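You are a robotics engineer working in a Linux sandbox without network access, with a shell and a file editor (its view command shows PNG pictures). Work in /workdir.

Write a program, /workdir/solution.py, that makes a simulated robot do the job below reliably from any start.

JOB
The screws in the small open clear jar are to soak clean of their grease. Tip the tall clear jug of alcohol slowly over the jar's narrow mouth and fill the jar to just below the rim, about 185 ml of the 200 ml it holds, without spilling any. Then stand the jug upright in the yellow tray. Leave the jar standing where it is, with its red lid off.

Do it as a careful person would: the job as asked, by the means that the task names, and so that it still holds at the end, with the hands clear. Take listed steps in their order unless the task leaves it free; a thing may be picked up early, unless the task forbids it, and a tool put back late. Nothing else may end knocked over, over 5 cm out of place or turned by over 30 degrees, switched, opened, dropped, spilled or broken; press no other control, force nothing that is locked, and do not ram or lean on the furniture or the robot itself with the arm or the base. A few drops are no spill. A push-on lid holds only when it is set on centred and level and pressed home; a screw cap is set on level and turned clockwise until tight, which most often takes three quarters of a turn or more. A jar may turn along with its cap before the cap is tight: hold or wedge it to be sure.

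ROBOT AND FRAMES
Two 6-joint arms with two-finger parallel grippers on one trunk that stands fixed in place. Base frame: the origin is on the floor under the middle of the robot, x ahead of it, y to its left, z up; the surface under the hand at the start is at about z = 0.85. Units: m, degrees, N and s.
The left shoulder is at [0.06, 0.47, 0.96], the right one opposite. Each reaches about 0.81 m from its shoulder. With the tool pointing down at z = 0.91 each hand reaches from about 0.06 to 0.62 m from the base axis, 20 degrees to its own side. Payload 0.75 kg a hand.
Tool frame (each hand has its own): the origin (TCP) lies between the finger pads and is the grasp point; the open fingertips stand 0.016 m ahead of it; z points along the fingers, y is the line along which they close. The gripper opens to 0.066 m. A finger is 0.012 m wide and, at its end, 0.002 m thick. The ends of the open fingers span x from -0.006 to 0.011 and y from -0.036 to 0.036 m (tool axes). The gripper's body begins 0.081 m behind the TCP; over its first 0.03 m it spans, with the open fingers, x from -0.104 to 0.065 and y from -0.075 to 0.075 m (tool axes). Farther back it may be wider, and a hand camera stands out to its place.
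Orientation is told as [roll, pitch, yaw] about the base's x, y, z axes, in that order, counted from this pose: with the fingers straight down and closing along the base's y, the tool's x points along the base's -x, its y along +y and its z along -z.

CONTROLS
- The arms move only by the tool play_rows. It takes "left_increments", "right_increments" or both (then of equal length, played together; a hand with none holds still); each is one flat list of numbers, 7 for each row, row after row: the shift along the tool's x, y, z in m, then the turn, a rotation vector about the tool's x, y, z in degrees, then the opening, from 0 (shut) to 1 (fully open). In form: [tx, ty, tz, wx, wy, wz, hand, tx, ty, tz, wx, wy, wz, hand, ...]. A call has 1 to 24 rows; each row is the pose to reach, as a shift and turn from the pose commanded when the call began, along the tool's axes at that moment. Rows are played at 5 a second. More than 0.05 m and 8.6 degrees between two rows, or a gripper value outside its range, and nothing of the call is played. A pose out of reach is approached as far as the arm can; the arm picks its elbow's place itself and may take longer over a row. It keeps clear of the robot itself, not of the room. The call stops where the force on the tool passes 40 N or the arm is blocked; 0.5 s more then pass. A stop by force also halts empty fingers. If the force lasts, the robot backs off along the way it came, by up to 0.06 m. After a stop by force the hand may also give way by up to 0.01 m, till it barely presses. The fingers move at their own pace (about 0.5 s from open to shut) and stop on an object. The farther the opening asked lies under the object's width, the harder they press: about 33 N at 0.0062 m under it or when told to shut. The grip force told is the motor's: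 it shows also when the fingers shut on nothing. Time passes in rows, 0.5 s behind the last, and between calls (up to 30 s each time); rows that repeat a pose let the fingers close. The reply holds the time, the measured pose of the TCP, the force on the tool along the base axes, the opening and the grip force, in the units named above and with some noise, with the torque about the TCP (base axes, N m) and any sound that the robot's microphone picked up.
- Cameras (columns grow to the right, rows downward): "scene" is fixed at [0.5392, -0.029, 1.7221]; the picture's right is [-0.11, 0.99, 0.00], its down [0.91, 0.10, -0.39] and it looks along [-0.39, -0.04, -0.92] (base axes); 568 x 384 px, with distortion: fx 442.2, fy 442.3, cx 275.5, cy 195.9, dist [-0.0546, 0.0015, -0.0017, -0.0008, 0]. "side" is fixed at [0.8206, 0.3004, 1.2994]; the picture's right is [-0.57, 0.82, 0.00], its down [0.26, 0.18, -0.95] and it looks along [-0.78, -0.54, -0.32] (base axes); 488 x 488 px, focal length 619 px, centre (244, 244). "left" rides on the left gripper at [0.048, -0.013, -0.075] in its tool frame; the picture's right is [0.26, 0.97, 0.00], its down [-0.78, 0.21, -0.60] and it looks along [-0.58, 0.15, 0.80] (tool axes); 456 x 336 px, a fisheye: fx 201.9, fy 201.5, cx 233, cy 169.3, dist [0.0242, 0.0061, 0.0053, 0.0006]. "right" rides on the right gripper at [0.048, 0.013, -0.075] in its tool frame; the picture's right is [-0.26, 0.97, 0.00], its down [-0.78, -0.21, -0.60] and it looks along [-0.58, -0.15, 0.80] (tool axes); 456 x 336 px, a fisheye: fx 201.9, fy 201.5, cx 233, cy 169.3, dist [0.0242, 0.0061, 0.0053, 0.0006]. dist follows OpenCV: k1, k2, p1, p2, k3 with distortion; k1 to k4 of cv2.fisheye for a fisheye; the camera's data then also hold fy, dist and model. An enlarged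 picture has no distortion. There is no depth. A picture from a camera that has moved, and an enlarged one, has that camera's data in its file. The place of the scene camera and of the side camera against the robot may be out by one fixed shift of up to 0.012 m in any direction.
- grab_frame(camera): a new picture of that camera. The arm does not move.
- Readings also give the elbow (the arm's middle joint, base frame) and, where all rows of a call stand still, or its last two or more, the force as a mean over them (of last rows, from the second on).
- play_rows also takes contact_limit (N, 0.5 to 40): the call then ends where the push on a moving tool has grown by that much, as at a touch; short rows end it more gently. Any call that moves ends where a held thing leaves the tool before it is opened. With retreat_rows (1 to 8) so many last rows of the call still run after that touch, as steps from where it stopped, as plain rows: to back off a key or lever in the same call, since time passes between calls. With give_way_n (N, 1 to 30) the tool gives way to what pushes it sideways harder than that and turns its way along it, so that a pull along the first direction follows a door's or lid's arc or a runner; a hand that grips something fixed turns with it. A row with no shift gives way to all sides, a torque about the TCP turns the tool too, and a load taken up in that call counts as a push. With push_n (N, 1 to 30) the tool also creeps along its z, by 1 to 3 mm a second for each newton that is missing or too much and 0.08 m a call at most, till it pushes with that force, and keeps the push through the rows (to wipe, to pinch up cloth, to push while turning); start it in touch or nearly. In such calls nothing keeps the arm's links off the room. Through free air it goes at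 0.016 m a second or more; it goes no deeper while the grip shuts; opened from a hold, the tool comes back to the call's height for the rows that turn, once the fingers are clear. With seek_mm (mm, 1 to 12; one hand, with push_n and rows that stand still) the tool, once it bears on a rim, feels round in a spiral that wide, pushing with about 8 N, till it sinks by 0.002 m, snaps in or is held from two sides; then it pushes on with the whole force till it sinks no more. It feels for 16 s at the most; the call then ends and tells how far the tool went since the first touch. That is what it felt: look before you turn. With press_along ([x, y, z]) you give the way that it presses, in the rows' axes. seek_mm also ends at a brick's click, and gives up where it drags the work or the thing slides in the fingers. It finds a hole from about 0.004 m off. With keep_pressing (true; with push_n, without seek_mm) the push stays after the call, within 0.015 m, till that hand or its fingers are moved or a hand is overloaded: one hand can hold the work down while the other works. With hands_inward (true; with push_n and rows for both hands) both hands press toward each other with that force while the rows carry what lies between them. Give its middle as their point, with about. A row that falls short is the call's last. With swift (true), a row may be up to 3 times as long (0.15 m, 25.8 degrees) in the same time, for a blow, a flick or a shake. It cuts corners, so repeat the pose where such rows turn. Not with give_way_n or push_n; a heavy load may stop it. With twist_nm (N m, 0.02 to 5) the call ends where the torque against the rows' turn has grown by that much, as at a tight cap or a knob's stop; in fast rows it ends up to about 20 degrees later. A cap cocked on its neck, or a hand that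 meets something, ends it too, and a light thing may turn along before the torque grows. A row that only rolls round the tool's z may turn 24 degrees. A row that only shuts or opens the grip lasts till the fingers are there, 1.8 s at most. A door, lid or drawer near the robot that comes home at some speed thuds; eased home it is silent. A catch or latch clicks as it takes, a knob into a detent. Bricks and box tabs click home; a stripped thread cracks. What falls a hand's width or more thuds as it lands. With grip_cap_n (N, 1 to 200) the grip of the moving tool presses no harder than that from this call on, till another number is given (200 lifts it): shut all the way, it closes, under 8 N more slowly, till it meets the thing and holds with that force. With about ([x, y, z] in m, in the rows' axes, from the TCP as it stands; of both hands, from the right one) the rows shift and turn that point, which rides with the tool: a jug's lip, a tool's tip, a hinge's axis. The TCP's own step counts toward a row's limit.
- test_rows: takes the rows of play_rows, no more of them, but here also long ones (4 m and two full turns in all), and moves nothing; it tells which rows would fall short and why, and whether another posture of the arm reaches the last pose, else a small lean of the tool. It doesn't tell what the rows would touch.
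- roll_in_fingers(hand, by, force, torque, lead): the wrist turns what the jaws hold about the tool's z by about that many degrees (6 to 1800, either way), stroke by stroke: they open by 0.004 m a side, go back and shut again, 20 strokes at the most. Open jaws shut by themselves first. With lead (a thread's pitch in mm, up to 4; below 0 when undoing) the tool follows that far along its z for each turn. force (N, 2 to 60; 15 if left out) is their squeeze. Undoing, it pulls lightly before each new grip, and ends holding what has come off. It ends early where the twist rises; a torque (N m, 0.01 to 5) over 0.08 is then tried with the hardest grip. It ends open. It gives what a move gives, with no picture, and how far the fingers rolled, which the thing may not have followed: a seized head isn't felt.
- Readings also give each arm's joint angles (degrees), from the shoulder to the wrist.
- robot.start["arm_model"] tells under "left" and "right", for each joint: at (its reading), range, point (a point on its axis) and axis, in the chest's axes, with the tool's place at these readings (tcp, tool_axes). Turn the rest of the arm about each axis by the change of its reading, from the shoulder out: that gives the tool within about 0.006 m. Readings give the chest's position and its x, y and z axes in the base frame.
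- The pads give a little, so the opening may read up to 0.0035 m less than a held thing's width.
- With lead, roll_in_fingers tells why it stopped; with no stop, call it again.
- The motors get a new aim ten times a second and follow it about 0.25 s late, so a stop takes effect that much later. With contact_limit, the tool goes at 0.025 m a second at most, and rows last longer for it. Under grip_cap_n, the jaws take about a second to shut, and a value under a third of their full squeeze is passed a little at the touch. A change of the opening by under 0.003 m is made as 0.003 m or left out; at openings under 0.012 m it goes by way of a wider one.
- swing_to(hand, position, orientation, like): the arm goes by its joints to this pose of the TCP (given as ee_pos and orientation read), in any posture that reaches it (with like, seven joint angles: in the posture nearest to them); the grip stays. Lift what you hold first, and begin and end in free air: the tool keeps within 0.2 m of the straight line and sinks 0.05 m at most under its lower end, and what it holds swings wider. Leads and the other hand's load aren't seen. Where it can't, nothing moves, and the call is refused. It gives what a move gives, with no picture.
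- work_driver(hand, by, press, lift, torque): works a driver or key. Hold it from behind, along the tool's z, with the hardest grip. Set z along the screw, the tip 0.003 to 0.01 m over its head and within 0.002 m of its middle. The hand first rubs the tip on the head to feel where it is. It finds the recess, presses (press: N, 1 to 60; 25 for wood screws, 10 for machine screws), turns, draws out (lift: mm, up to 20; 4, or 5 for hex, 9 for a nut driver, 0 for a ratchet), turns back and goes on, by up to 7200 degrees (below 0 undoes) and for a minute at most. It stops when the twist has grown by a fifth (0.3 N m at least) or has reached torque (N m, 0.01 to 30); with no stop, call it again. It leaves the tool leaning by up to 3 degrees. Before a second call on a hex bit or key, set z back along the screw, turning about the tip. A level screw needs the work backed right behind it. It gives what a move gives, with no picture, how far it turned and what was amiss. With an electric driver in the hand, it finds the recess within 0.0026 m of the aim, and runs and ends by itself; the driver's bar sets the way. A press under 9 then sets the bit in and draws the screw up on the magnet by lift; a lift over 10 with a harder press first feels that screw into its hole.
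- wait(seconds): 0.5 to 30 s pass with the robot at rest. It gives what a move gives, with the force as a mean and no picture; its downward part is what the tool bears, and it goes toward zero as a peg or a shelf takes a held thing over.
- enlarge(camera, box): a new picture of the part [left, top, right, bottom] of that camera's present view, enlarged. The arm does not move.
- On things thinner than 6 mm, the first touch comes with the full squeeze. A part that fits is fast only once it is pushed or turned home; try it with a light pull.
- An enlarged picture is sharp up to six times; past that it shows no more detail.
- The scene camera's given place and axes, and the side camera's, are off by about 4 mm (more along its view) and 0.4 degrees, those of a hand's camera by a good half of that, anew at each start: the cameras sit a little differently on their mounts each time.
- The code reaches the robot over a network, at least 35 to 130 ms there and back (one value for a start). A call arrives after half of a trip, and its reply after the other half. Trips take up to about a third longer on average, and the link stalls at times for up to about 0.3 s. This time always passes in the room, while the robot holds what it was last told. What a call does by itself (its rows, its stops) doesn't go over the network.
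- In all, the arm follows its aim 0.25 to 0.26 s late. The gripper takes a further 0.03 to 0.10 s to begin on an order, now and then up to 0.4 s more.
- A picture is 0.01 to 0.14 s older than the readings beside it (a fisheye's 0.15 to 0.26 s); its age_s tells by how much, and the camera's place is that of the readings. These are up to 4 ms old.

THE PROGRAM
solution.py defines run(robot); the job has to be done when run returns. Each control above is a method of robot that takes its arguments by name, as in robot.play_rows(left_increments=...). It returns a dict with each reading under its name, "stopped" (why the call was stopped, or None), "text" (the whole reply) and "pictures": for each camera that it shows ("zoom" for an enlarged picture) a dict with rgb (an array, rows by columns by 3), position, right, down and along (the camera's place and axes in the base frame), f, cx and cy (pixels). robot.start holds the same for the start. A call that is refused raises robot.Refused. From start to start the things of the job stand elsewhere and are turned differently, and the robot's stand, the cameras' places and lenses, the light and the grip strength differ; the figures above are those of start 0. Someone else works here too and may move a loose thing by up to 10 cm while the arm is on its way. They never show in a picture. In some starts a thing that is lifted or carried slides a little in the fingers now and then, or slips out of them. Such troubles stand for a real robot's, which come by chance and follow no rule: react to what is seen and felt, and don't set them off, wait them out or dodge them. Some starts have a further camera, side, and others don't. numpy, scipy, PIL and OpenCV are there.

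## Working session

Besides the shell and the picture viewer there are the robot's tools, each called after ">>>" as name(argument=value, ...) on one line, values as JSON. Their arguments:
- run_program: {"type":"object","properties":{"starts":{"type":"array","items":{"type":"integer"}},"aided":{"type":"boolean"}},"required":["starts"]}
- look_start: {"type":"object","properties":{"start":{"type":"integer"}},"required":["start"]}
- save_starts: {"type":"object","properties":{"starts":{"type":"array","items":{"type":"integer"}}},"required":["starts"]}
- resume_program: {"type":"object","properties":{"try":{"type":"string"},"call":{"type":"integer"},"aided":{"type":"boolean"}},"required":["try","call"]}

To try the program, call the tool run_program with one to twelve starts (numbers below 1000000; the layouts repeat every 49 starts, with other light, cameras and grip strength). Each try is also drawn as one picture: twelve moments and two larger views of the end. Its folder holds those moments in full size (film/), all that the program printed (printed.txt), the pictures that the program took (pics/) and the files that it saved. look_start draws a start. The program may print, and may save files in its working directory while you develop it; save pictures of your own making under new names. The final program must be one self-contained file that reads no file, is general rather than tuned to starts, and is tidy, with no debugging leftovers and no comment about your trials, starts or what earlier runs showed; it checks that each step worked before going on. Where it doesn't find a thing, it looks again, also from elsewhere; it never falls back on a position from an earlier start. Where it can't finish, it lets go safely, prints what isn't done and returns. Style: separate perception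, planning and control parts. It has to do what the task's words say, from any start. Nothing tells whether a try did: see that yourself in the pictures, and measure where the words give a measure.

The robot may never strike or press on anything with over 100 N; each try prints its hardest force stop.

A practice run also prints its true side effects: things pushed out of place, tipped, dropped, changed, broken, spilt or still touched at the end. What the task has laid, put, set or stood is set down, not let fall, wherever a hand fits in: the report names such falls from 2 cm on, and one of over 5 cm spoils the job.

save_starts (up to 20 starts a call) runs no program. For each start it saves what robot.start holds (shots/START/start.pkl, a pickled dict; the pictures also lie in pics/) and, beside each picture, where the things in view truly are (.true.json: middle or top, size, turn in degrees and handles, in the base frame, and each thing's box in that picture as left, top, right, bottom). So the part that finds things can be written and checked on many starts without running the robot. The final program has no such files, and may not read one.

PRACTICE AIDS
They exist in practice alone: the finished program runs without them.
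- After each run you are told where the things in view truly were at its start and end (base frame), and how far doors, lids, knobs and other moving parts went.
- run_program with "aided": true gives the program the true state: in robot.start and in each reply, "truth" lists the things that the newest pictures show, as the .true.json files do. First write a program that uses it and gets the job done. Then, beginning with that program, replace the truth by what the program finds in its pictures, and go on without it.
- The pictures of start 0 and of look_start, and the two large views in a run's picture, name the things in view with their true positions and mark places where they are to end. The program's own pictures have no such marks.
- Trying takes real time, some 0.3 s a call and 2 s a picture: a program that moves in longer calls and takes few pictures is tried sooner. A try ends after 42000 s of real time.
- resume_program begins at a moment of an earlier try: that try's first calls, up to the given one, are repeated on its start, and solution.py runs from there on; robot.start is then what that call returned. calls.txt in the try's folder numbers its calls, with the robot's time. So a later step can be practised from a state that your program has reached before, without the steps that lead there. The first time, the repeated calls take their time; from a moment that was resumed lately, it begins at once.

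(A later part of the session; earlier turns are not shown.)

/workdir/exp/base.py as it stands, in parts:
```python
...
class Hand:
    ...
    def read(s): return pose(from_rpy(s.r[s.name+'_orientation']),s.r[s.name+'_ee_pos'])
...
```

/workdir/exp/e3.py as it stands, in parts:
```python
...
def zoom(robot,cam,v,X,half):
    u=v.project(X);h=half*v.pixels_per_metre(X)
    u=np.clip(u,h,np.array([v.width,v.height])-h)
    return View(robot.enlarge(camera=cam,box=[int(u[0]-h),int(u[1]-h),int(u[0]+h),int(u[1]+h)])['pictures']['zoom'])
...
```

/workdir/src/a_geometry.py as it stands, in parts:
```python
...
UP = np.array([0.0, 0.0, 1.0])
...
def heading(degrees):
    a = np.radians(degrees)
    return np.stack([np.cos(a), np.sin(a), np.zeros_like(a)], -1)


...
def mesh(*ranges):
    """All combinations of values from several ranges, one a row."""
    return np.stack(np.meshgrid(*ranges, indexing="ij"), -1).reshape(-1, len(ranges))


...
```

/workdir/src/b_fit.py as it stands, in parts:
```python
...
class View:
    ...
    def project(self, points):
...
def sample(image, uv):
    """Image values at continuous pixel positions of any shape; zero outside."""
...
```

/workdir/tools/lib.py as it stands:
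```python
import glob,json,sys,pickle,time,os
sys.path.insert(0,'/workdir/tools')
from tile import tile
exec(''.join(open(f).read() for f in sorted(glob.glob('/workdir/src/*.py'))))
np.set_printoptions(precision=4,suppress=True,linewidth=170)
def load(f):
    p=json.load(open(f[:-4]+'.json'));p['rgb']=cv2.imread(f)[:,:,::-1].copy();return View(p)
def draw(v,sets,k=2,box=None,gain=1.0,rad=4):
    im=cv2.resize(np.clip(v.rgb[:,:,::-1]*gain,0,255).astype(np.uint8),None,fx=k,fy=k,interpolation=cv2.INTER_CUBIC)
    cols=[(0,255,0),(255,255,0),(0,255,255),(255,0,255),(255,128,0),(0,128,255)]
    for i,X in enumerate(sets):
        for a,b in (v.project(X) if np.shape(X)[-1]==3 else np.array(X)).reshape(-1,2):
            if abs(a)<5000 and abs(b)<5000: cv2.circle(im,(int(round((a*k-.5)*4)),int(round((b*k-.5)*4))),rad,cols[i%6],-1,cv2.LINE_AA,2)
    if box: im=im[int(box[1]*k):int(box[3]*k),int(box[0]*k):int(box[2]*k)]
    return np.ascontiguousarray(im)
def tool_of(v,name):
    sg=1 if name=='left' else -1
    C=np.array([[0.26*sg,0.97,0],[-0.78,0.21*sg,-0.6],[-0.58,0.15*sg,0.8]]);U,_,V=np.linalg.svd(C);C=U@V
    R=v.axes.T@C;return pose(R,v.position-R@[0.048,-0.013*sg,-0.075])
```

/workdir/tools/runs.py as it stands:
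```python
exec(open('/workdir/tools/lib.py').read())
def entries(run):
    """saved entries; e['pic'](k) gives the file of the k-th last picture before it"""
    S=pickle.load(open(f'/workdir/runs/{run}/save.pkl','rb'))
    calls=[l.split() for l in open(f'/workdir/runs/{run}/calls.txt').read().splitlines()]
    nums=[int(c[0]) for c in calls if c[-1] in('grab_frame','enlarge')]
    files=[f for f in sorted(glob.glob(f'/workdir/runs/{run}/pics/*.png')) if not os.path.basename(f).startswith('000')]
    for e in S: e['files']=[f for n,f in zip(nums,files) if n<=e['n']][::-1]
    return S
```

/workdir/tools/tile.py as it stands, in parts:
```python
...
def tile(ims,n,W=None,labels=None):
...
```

View /workdir/my/a.png

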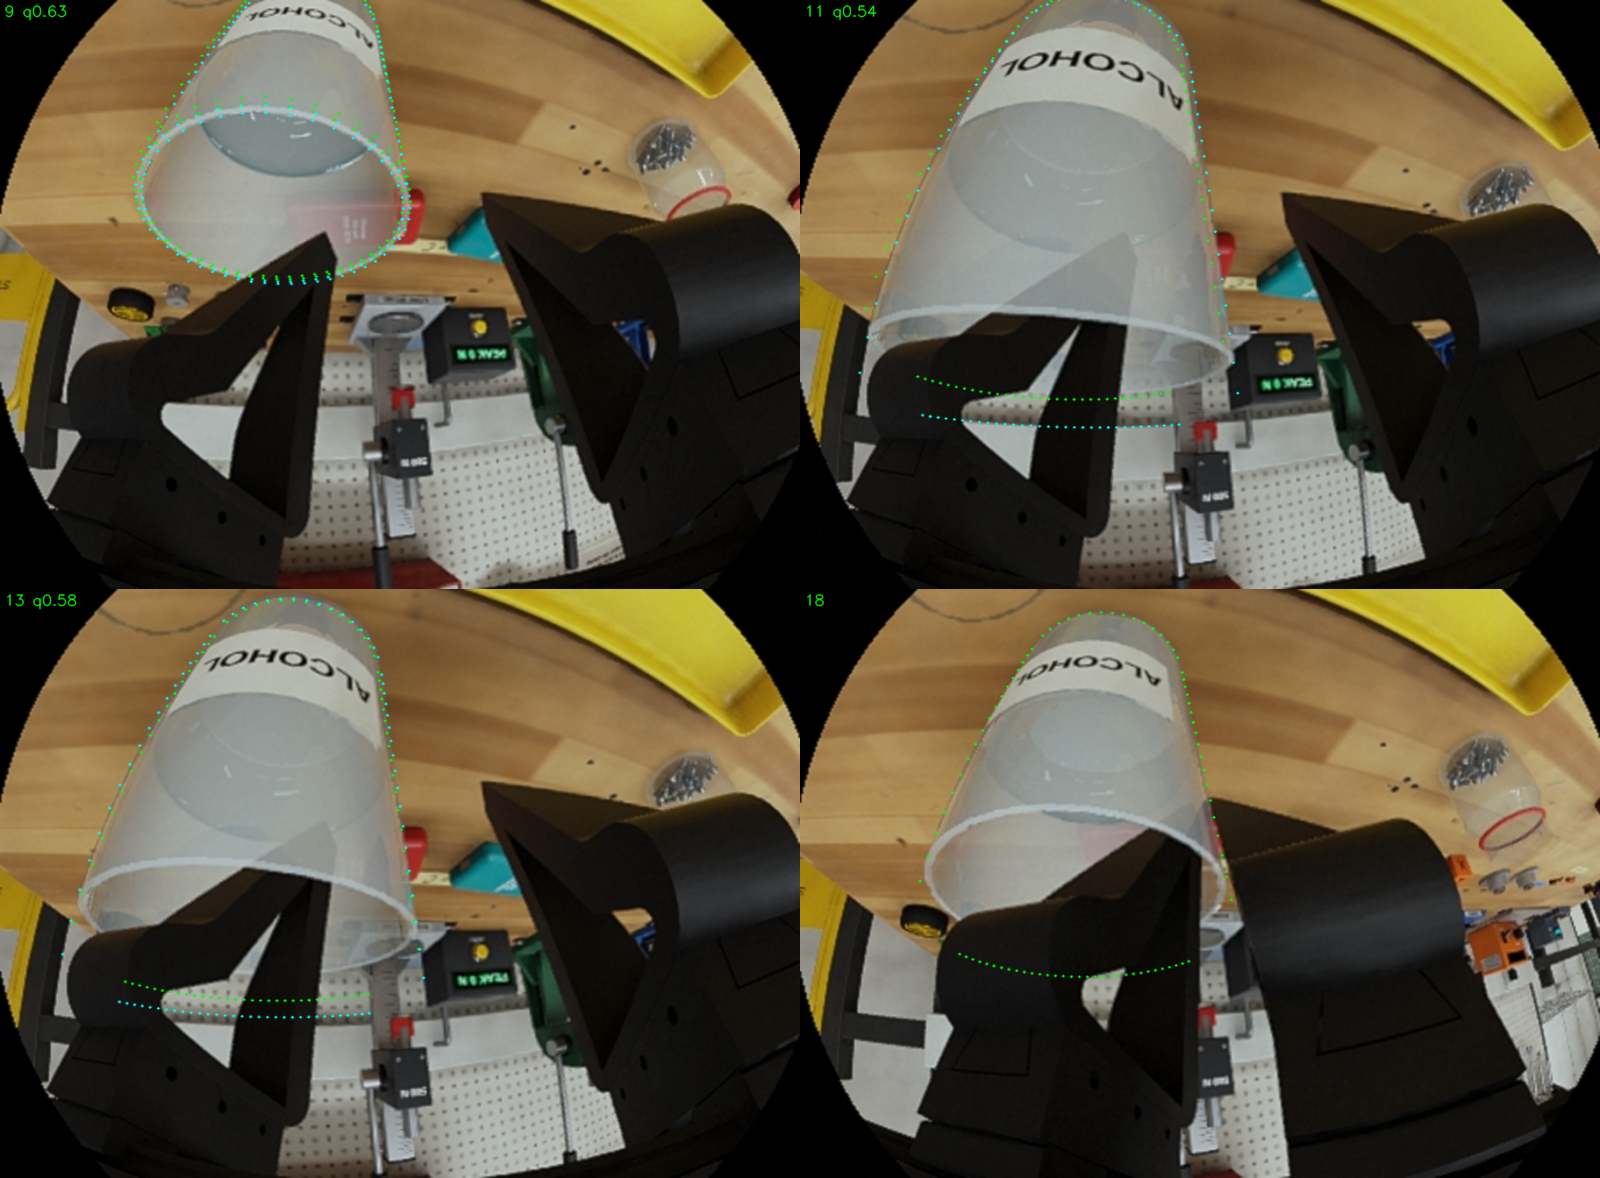

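```bash
cd /workdir; for s in 4 20; do echo == $s; grep -e measure -e take_pl -e plan_leg -e reach_for runs/009_start$s/log.txt | cut -c1-200 | tail -22; done; ls runs/009_start4/pics | tr '\n' ' '
```

```text
== 4
  4.3 #5 plan_leg right lean 0 pours True tray True cost 0.8 (1.28s)
 12.5 #9 reach_for offset [-7.7 13.  -3.9] up [ 0.0316 -0.0246  0.9992] V 265 (0.43s)
 34.9 #25 take_places yaw -100.0 brim 55.2 seen [16.2 26.7  3.3] [-0.0328 -0.0573  0.9978] eye -96 0.29 (0.50s)
 37.3 #31 measure 1 exp [  6.4   1.2  55.0  46.3] own [ 10.0  -0.0  48.0  46.3] 0.17 obs [  8.8  -0.1  48.8  46.3] 0.50 -> [  8.1  -0.6  50.3  46.3] gap 15.9 ff -87 true 46 (0.19s)
 40.0 #36 measure 2 exp [  5.1   0.1  37.2  50.4] own [  6.5   0.3  37.7  50.1] 0.36 obs [  6.4  -1.1  35.3  50.2] 0.56 -> [  6.3  -0.5  35.6  50.3] gap 9.3 ff -60 true 50 (0.16s)
 42.1 #41 measure 2 exp [  4.6  -0.1  25.6  52.9] own [  5.2  -0.6  27.0  52.8] 0.38 obs [  4.9  -2.4  25.2  52.8] 0.61 -> [  5.1  -0.7  24.9  52.9] gap 3.3 ff -40 true 53 (0.16s)
 47.8 #45 measure 2 exp [  1.2   1.3  16.9  62.1] own [  1.8  -0.1  16.5  62.1] 0.43 obs [  1.2  -2.4  15.6  61.6] 0.57 -> [  1.5   0.1  15.2  61.8] gap 2.2 ff 46 true 62 (0.22s)
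 50.1 #49 measure 2 exp [ -1.4  -1.2  15.0  65.3] own [ -1.3  -2.1  15.5  65.2] 0.49 obs [ -1.6  -5.3  15.0  64.9] 0.55 -> [ -1.1  -1.9  14.2  65.1] gap 4.0 ff 81 true 65 (0.17s)
 52.4 #53 measure 2 exp [ -4.0   1.2  15.0  68.1] own [ -3.9   1.1  14.1  68.1] 0.60 obs [ -3.9   1.6  14.3  67.8] 0.52 -> [ -4.0   1.1  14.6  68.0] gap 6.6 ff 111 true 68 (0.15s)
 54.6 #57 measure 2 exp [ -6.2   0.2  10.5  70.5] own [ -6.4  -0.3   9.6  70.5] 0.56 obs [ -6.8  -3.2  10.7  70.4] 0.55 -> [ -6.3  -0.2   9.9  70.4] gap 3.9 ff 135 true 71 (0.14s)
 56.3 #62 measure 2 exp [ -7.4  -0.1   9.3  72.0] own [ -7.5  -0.2   9.4  72.0] 0.60 obs [ -7.5  -3.3  10.1  71.8] 0.55 -> [ -7.1  -0.2   9.2  71.9] gap 4.0 ff 150 true 72 (0.15s)
 58.4 #67 measure 2 exp [ -7.8  -0.2  10.6  73.5] own [ -8.6  -0.5   8.9  73.4] 0.57 obs [ -8.0  -0.5   9.8  73.4] 0.53 -> [ -8.0  -0.5   9.9  73.4] gap 5.4 ff 164 true 74 (0.14s)
 60.5 #72 measure 2 exp [ -6.8  -0.6   6.3  74.5] own [ -8.1  -1.2   5.5  74.5] 0.56 obs [ -7.9  -4.7   7.4  74.4] 0.54 -> [ -7.3  -0.9   6.3  74.5] gap 2.1 ff 173 true 75 (0.16s)
 62.6 #77 measure 2 exp [ -7.9  -0.5  10.0  76.0] own [ -8.5  -1.1  10.5  76.0] 0.39 obs [ -7.5   0.9   9.1  76.1] 0.53 -> [ -7.9  -1.0   9.7  76.0] gap 6.1 ff 186 true 76 (0.15s)
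 62.6 #81 measure 2 exp [ -7.8  -1.0   9.8  76.1] own [ -8.6  -1.1  10.0  76.1] 0.40 obs [ -7.4   1.3   9.1  76.2] 0.53 -> [ -7.8  -1.1   9.8  76.1] gap 6.2 ff 187 true 76 (0.16s)
 64.6 #85 measure 2 exp [ -8.1  -2.1  16.9  65.5] own [ -8.2   0.3  18.1  65.5] 0.43 obs [ -6.7   5.2  18.2  65.9] 0.44 -> [ -7.7  -0.3  19.3  65.7] gap 11.4 ff 87 true 66 (0.14s)
== 20
  5.6 #5 plan_leg right lean 20 pours True tray True cost 1.1 (1.25s)
 13.8 #9 reach_for offset [-3.8  3.4  5.2] up [0.0105 0.02   0.9997] V 249 (0.46s)
 38.8 #29 take_places yaw -50.0 brim 56.9 seen [-5.1  5.4  1.5] [-0.0265  0.0059  0.9996] eye 114 0.24 (0.40s)
 41.4 #35 measure 2 exp [  7.0   1.7  52.8  47.3] own [  4.9   0.8  56.5  47.3] 0.40 obs [  8.4  -3.2  55.2  46.0] 0.34 -> [  6.4   1.2  56.8  46.6] gap 22.3 ff -101 true 45 (0.16s)
 44.6 #40 measure 2 exp [  6.8   0.5  31.9  51.3] own [  6.4   0.7  27.7  51.3] 0.44 obs [  3.8   4.8  30.6  50.3] 0.61 -> [  5.7   0.8  29.5  50.8] gap 5.2 ff -72 true 49 (0.17s)
 47.4 #45 measure 2 exp [  8.4   2.1  26.8  52.4] own [  9.4   1.4  25.6  52.5] 0.40 obs [  6.1   4.2  30.0  50.6] 0.59 -> [  7.9   0.8  28.1  51.5] gap 3.3 ff -67 true 49 (0.14s)
 53.2 #49 measure 1 exp [  1.3   0.9  17.9  63.8] own [  3.8   1.3  13.2  63.8] 0.22 obs [  2.5   1.0  19.7  62.5] 0.53 -> [  2.3   0.8  19.3  63.1] gap 6.3 ff 43 true 61 (0.16s)
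 55.6 #53 measure 1 exp [ -1.8   0.3  13.3  66.2] own [  0.1   1.1   5.1  66.2] 0.26 obs [ -1.3   0.7  14.3  65.4] 0.54 -> [ -1.2   0.2  14.0  65.8] gap 4.1 ff 72 true 64 (0.18s)
 57.9 #57 measure 1 exp [ -3.8   0.4  12.1  69.2] own [ -2.9   0.9   4.1  69.2] 0.19 obs [ -3.2   0.9  12.5  68.1] 0.52 -> [ -3.2   0.6  12.4  68.7] gap 4.6 ff 102 true 67 (0.16s)
 60.2 #61 measure 1 exp [ -4.6   0.2  10.1  71.1] own [ -5.6   0.3   1.3  71.1] 0.15 obs [ -5.6   1.4  10.7  70.6] 0.50 -> [ -4.9   0.1  10.1  70.9] gap 3.9 ff 123 true 70 (0.15s)
 62.5 #66 measure 1 exp [ -6.7   1.2   8.8  73.6] own [ -6.0   1.3  -0.3  73.6] 0.21 obs [ -6.7   3.2   9.6  72.8] 0.54 -> [ -6.0   1.5   8.9  73.2] gap 3.9 ff 145 true 72 (0.15s)
 64.6 #71 measure 1 exp [ -7.9   0.1   7.2  74.6] own [ -8.0  -0.4  -1.7  74.6] 0.19 obs [ -8.6   2.4   8.2  74.1] 0.51 -> [ -7.7   0.1   7.3  74.4] gap 3.2 ff 155 true 74 (0.16s)
 66.7 #76 measure 1 exp [ -7.8   0.4   6.9  75.8] own [ -8.4  -0.1  -2.2  75.8] 0.18 obs [ -8.0   2.2   7.9  75.3] 0.50 -> [ -7.4   0.5   7.2  75.5] gap 3.3 ff 165 true 75 (0.15s)
 68.9 #81 measure 1 exp [ -7.0  -0.2   7.1  76.7] own [ -7.6  -0.7  -3.9  76.7] 0.14 obs [ -8.0   1.3   7.9  76.4] 0.53 -> [ -7.2  -0.4   7.2  76.5] gap 3.7 ff 174 true 76 (0.16s)
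 71.0 #86 measure 1 exp [ -7.9   0.9   8.1  78.5] own [ -9.2  -0.4   4.4  78.5] 0.22 obs [ -8.5   3.5   9.1  77.9] 0.54 -> [ -7.5   1.1   8.1  78.2] gap 5.2 ff 188 true 78 (0.15s)
 71.0 #90 measure 1 exp [ -7.9   1.1   8.2  78.2] own [-10.2  -0.1   3.2  78.3] 0.19 obs [ -8.7   3.3   9.0  77.9] 0.55 -> [ -7.7   1.2   8.2  78.1] gap 5.2 ff 186 true 78 (0.15s)
 73.4 #94 measure 1 exp [ -8.8   1.7  13.6  67.7] own [-11.1   1.9   3.4  67.7] 0.31 obs [-10.6   3.5  15.1  67.8] 0.50 -> [ -9.4   1.2  14.0  67.8] gap 7.9 ff 92 true 68 (0.15s)
000_left.json 000_left.png 000_right.json 000_right.png 000_scene.json 000_scene.png 000_side.json 000_side.png 003_scene.json 003_scene.png 004_zoom.json 004_zoom.png 005_zoom.json 005_zoom.png 008_right.json 008_right.png 010_right.json 010_right.png 012_right.json 012_right.png 016_right.json 016_right.png 018_right.json 018_right.png 021_right.json 021_right.png 024_right.json 024_right.png 028_left.json 028_left.png 029_zoom.json 029_zoom.png 030_zoom.json 030_zoom.png 032_right.json 032_right.png 033_right.json 033_right.png 034_zoom.json 034_zoom.png 035_zoom.json 035_zoom.png 036_zoom.json 036_zoom.png 039_right.json 039_right.png 040_zoom.json 040_zoom.png 041_zoom.json 041_zoom.png 042_zoom.json 042_zoom.png 044_right.json 044_right.png 045_zoom.json 045_zoom.png 046_zoom.json 046_zoom.png 047_zoom.json 047_zoom.png 050_right.json 050_right.png 051_zoom.json 051_zoom.png 052_zoom.json 052_zoom.png 054_right.json 054_right.png 055_zoom.json 055_zoom.png 056_zoom.json 056_zoom.png 058_right.json 058_right.png 059_zoom.json 059_zoom.png 060_zoom.json 060_zoom.png 063_right.json 063_right.png 064_zoom.json 064_zoom.png 065_zoom.json 065_zoom.png 067_right.json 067_right.png 068_zoom.json 068_zoom.png 069_zoom.json 069_zoom.png 070_zoom.json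 070_zoom.png 072_right.json 072_right.png 073_zoom.json 073_zoom.png 074_zoom.json 074_zoom.png 075_zoom.json 075_zoom.png 078_right.json 078_right.png 079_zoom.json 079_zoom.png 080_zoom.json 080_zoom.png 081_zoom.json 081_zoom.png 083_right.json 083_right.png 084_zoom.json 084_zoom.png 085_zoom.json 085_zoom.png 086_zoom.json 086_zoom.png 087_right.json 087_right.png 088_zoom.json 088_zoom.png 089_zoom.json 089_zoom.png 090_zoom.json 090_zoom.png 092_right.json 092_right.png 093_zoom.json 093_zoom.png 094_zoom.json 094_zoom.png 097_right.json 097_right.png 101_scene.json 101_scene.png 103_right.json 103_right.png 106_right.json 106_right.png 107_scene.json 107_scene.png 109_right.json 109_right.png 121_scene.json 121_scene.png 122_zoom.json 122_zoom.png 123_zoom.json 123_zoom.png 
```

```bash
cd /workdir; cat > my/v2.py <<'E'
exec(open('/workdir/tools/runs.py').read())
run=sys.argv[1];first=float(sys.argv[2]) if len(sys.argv)>2 else 0
S=entries(run);ims=[];labs=[]
for e in S:
    if e['kind']=='measure' and e['t']>first:
        v=load(e['files'][0])
        im=draw(v,[],k=1,gain=150/np.percentile(v.rgb,80))[::-1,::-1]
        ims.append(im);labs.append('%d t%.1f'%(e['n'],e['state'][3]))
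print(len(ims),ims[0].shape)
cv2.imwrite('my/a.png',tile(ims[:12],4,480,labs[:12]))
E
python my/v2.py 009_start4
```

```text
13 (456, 456, 3)
```

View /workdir/my/a.png

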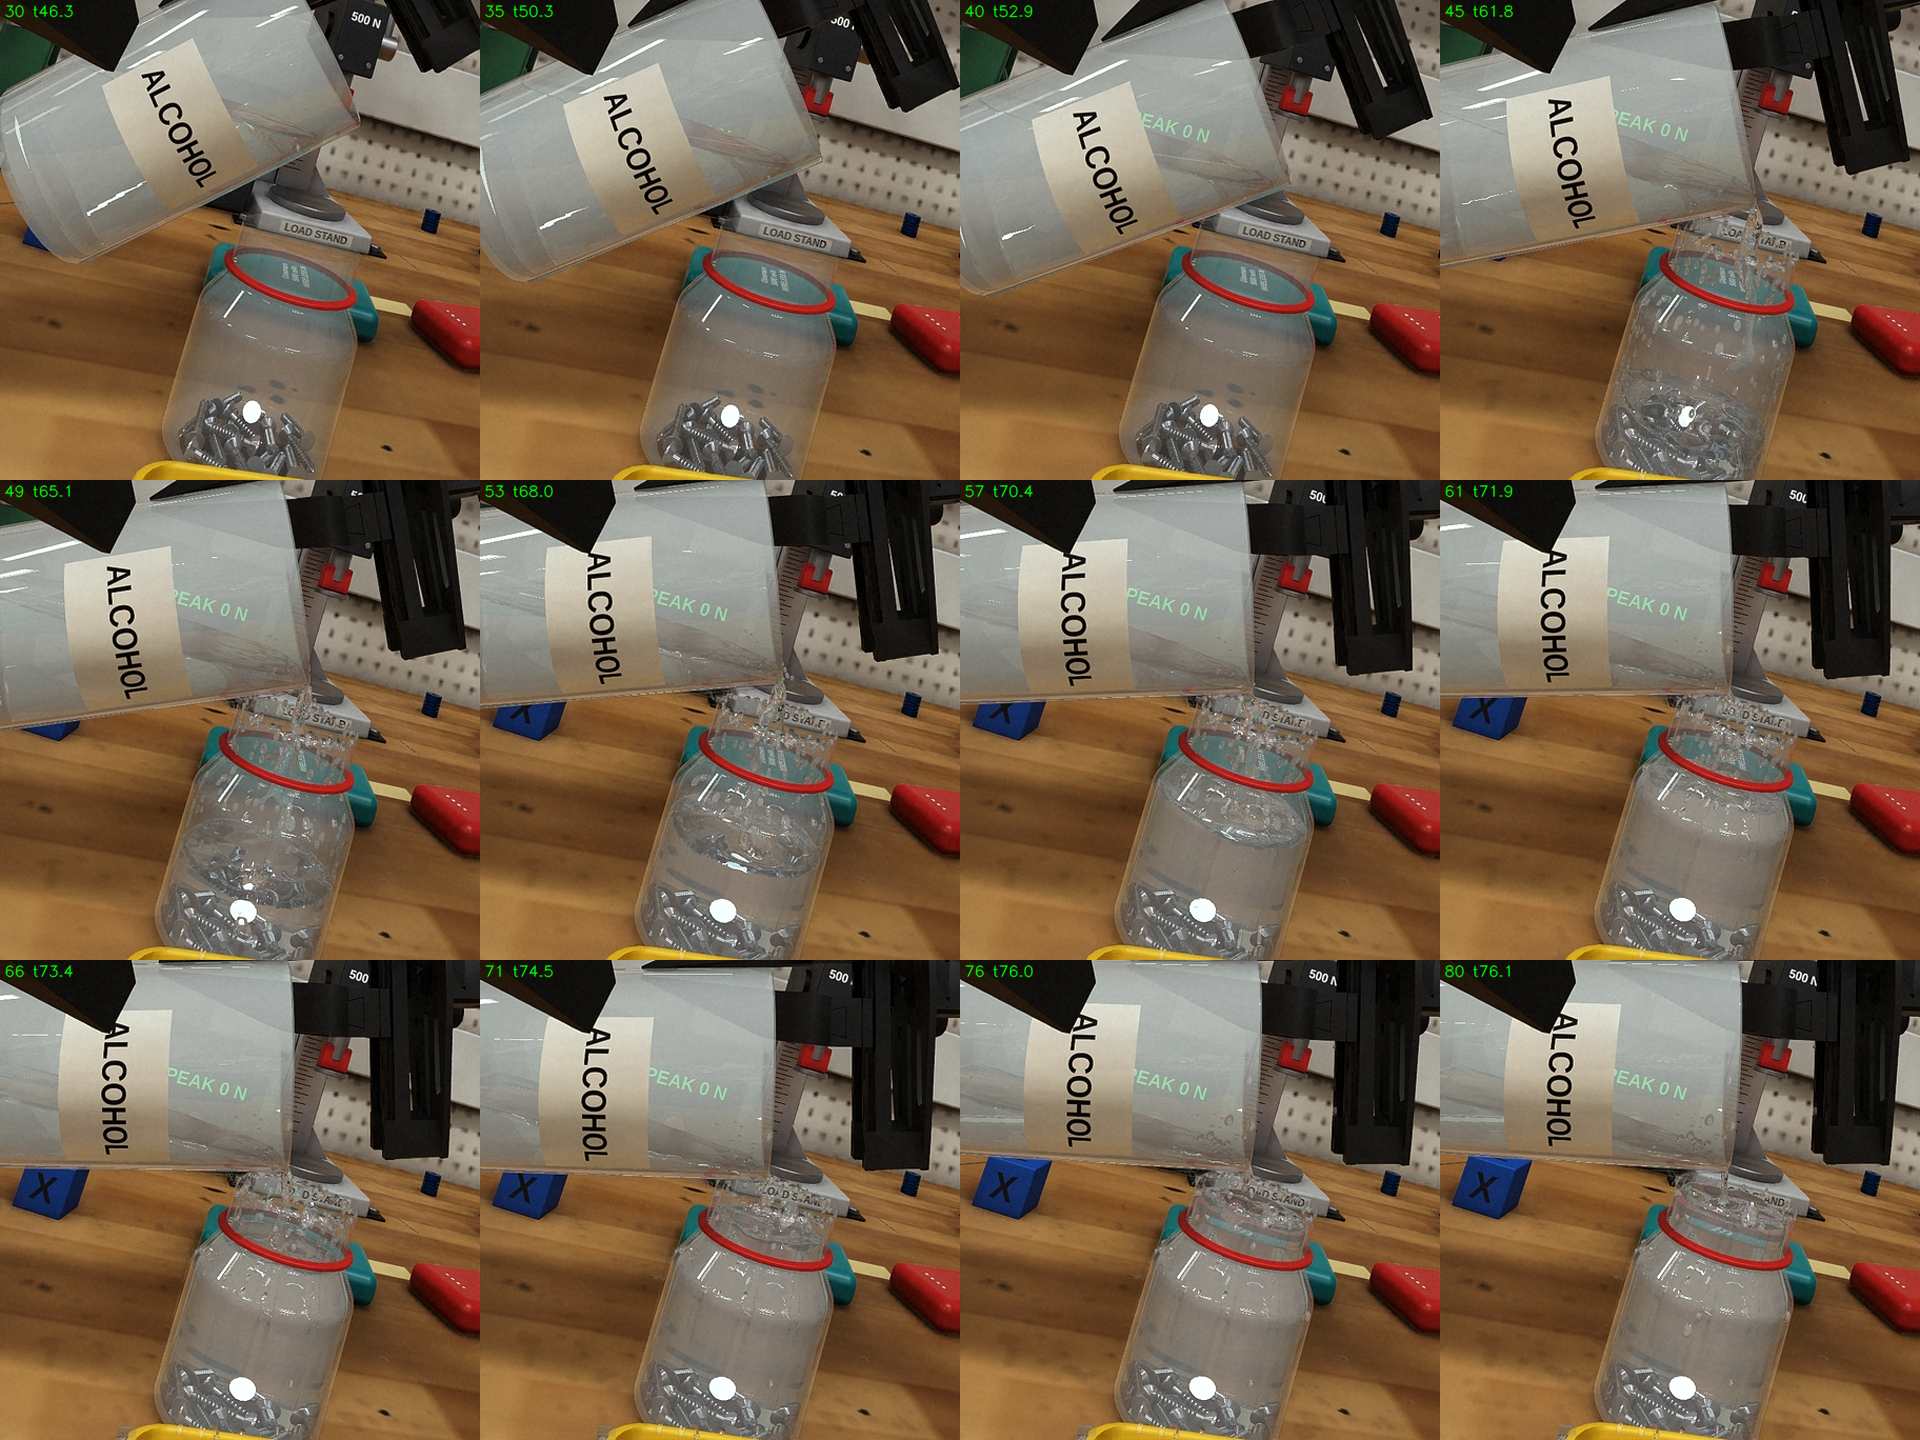

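```bash
cd /workdir; cat > my/v3.py <<'E'
exec(open('/workdir/tools/runs.py').read())
ims=[];labs=[]
for run in sys.argv[3:]:
  S=entries(run)
  for e in S:
    if e['kind']=='level':
        v=load(e['files'][0])
        im=draw(v,[],k=1,gain=150/np.percentile(v.rgb,80))[::-1,::-1]
        ims.append(im);labs.append('%s %d ff%.0f'%(run[9:],e['n'],e['ff']))
print(len(ims),ims[0].shape)
cv2.imwrite('my/a.png',tile(ims,int(sys.argv[1]),int(sys.argv[2]),labs))
E
python my/v3.py 4 480 009_start4 009_start0
```

```text
11 (456, 456, 3)
```

View /workdir/my/a.png

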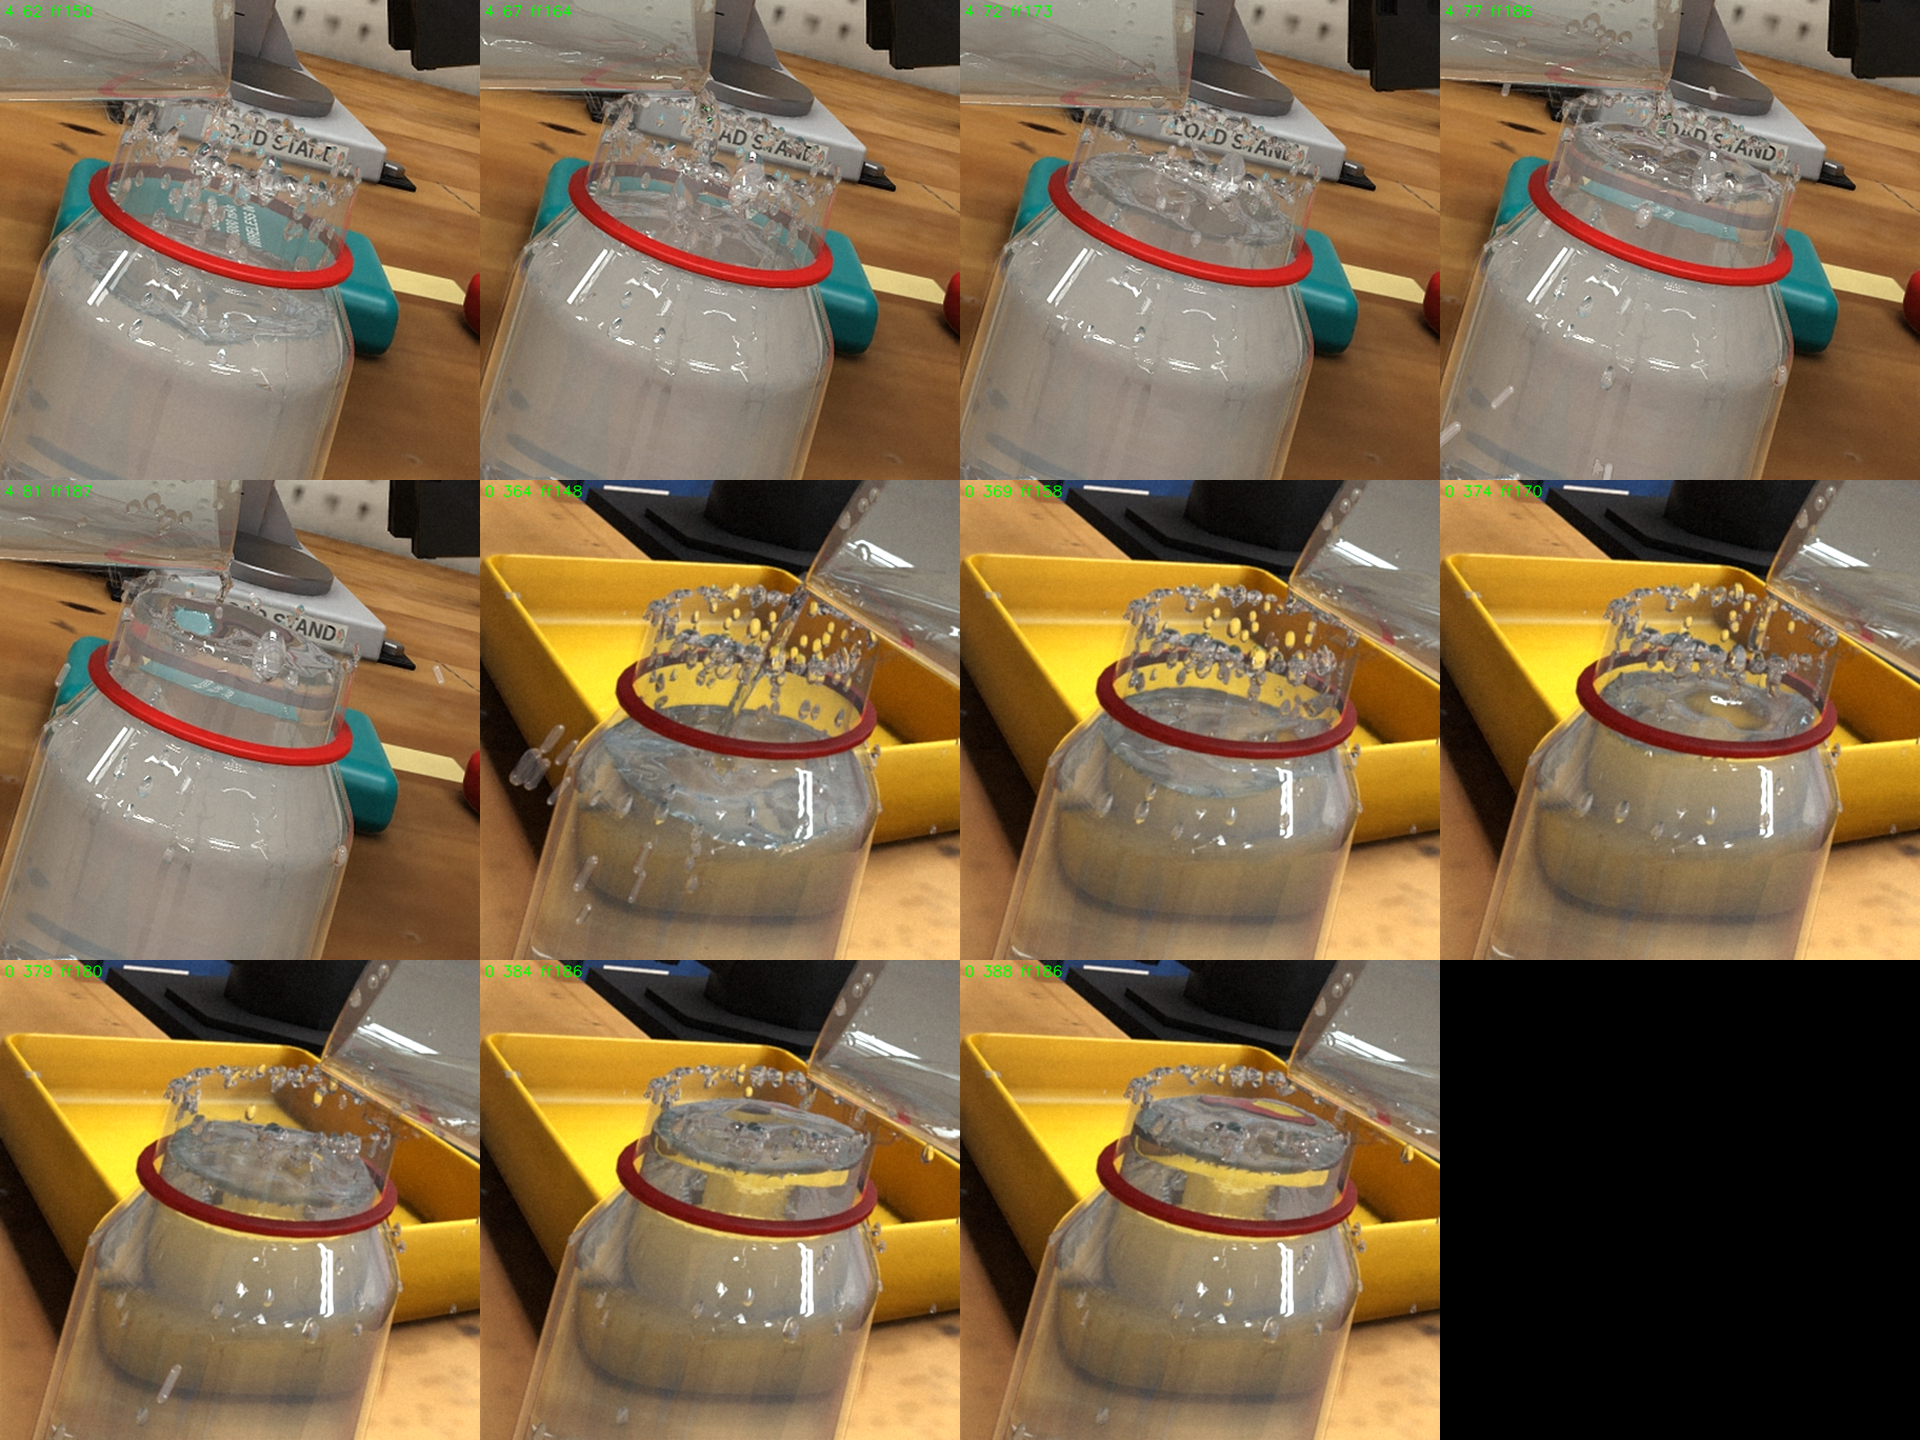

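```bash
cd /workdir; python - <<'E'
exec(open('/workdir/tools/runs.py').read())
ims=[];labs=[]
for s in (0,3,4,12,20,9):
    fs=sorted(glob.glob(f'runs/009_start{s}/pics/*zoom.png'))
    for f in fs[-2:-1]:
        i=cv2.imread(f);ims.append(np.clip(i*(150/np.percentile(i,80)),0,255).astype(np.uint8));labs.append(f[9:])
        print(i.shape)
cv2.imwrite('my/a.png',tile(ims,3,620,labs))
E
ls runs/009_start4 runs/009_start4/film; python -c "
import cv2;print(cv2.imread('/workdir/runs/009_start4/film.png').shape)"
```

```text
(383, 568, 3)
(383, 568, 3)
(383, 568, 3)
(383, 568, 3)
(383, 568, 3)
(383, 568, 3)
runs/009_start4:
calls.txt
film
film.png
log.txt
pics
printed.txt
save.pkl
solution.py

runs/009_start4/film:
00_0s.png
01_10s.png
02_22s.png
03_28s.png
04_40s.png
05_55s.png
06_68s.png
07_76s.png
08_84s.png
09_89s.png
10_100s.png
11_101s.png
(1000, 1280, 3)
```

View /workdir/my/a.png

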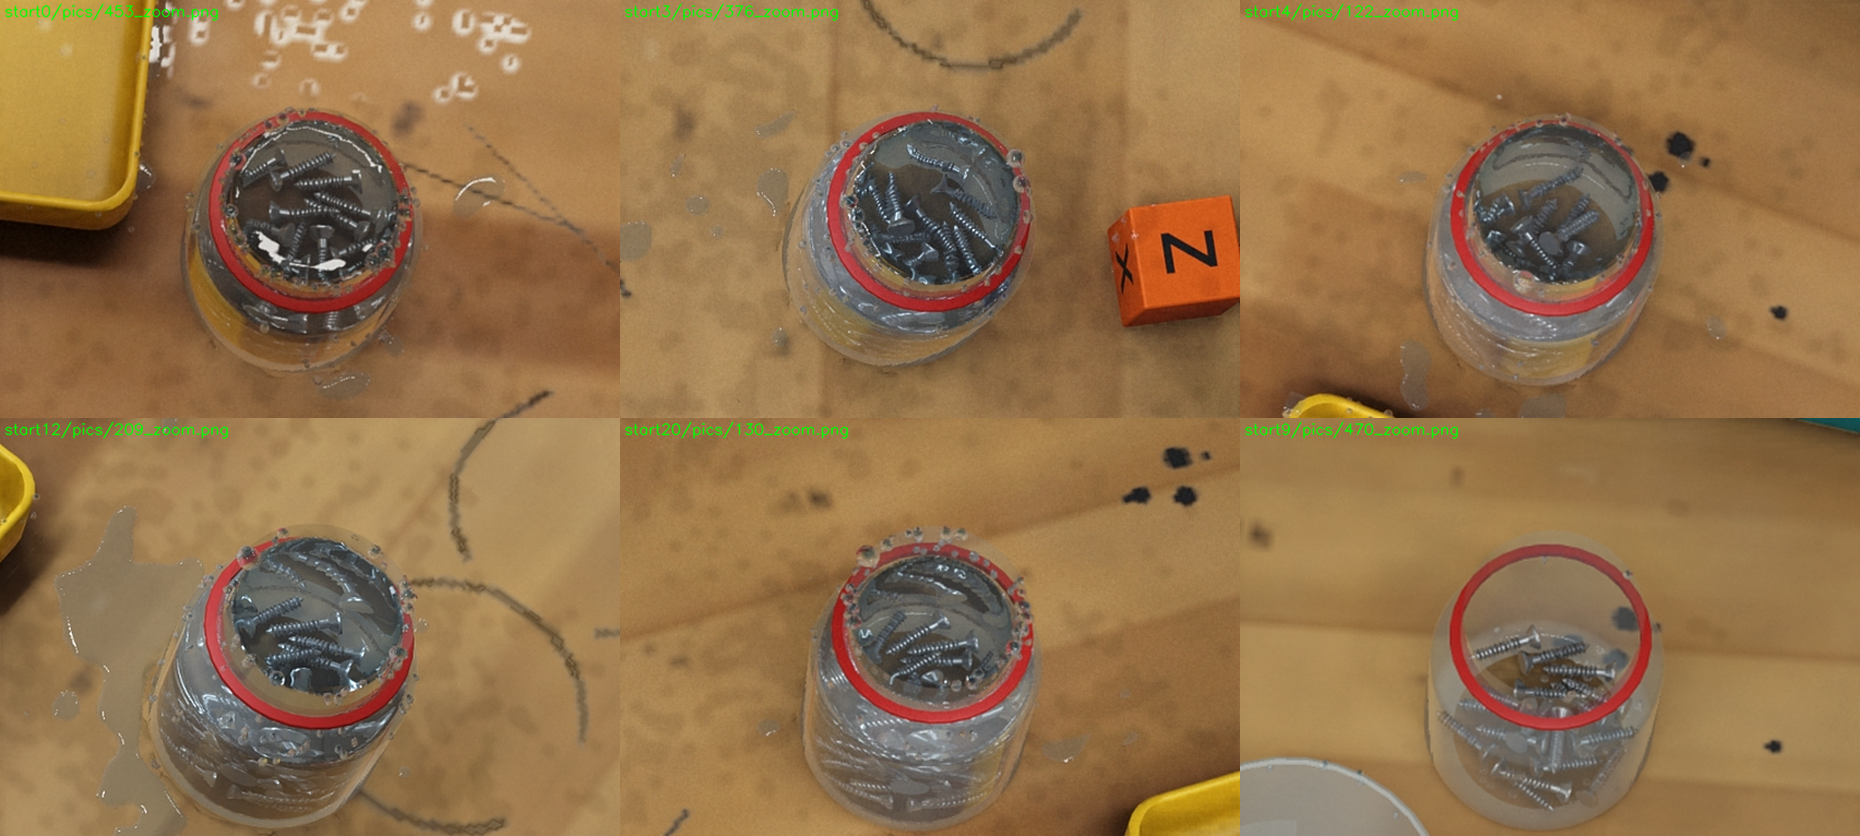

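```bash
cd /workdir; cat > my/wet.py <<'E'
exec(open('/workdir/tools/runs.py').read())
import re
ims=[];labs=[]
for run in sys.argv[1:]:
    fs=sorted(glob.glob(f'runs/{run}/pics/*scene.png'))
    a,b=load(fs[1]),load(fs[-1])
    log=open(f'runs/{run}/log.txt').read()
    jar=np.array([float(x) for x in re.findall(r'jar \[([^\]]*)\]',log)[0].split()])/1000
    yaw=float(re.findall(r'take_places yaw (\S+)',log)[-1])
    s=np.arange(-0.2,0.2,0.001)
    g=mesh(s,s,[0.0]);P=jar*[1,1,0]+0.85*UP+g[:,1:2]*heading(yaw)-g[:,0:1]*heading(yaw+90)
    A,B=[np.log(sample(cv2.GaussianBlur(v.rgb,(0,0),0.6),v.project(P).reshape(400,400,2))+10).mean(-1) for v in (a,b)]
    d=B-A;d-=np.median(d)
    ims.append(cv2.cvtColor(np.clip(128+d*900,0,255).astype(np.uint8),cv2.COLOR_GRAY2BGR));labs.append(run)
cv2.imwrite('my/a.png',tile(ims,3,600,labs))
E
python my/wet.py 009_start0 009_start3 009_start4 009_start12 009_start20 008_start2
```

```text
(no output)
```

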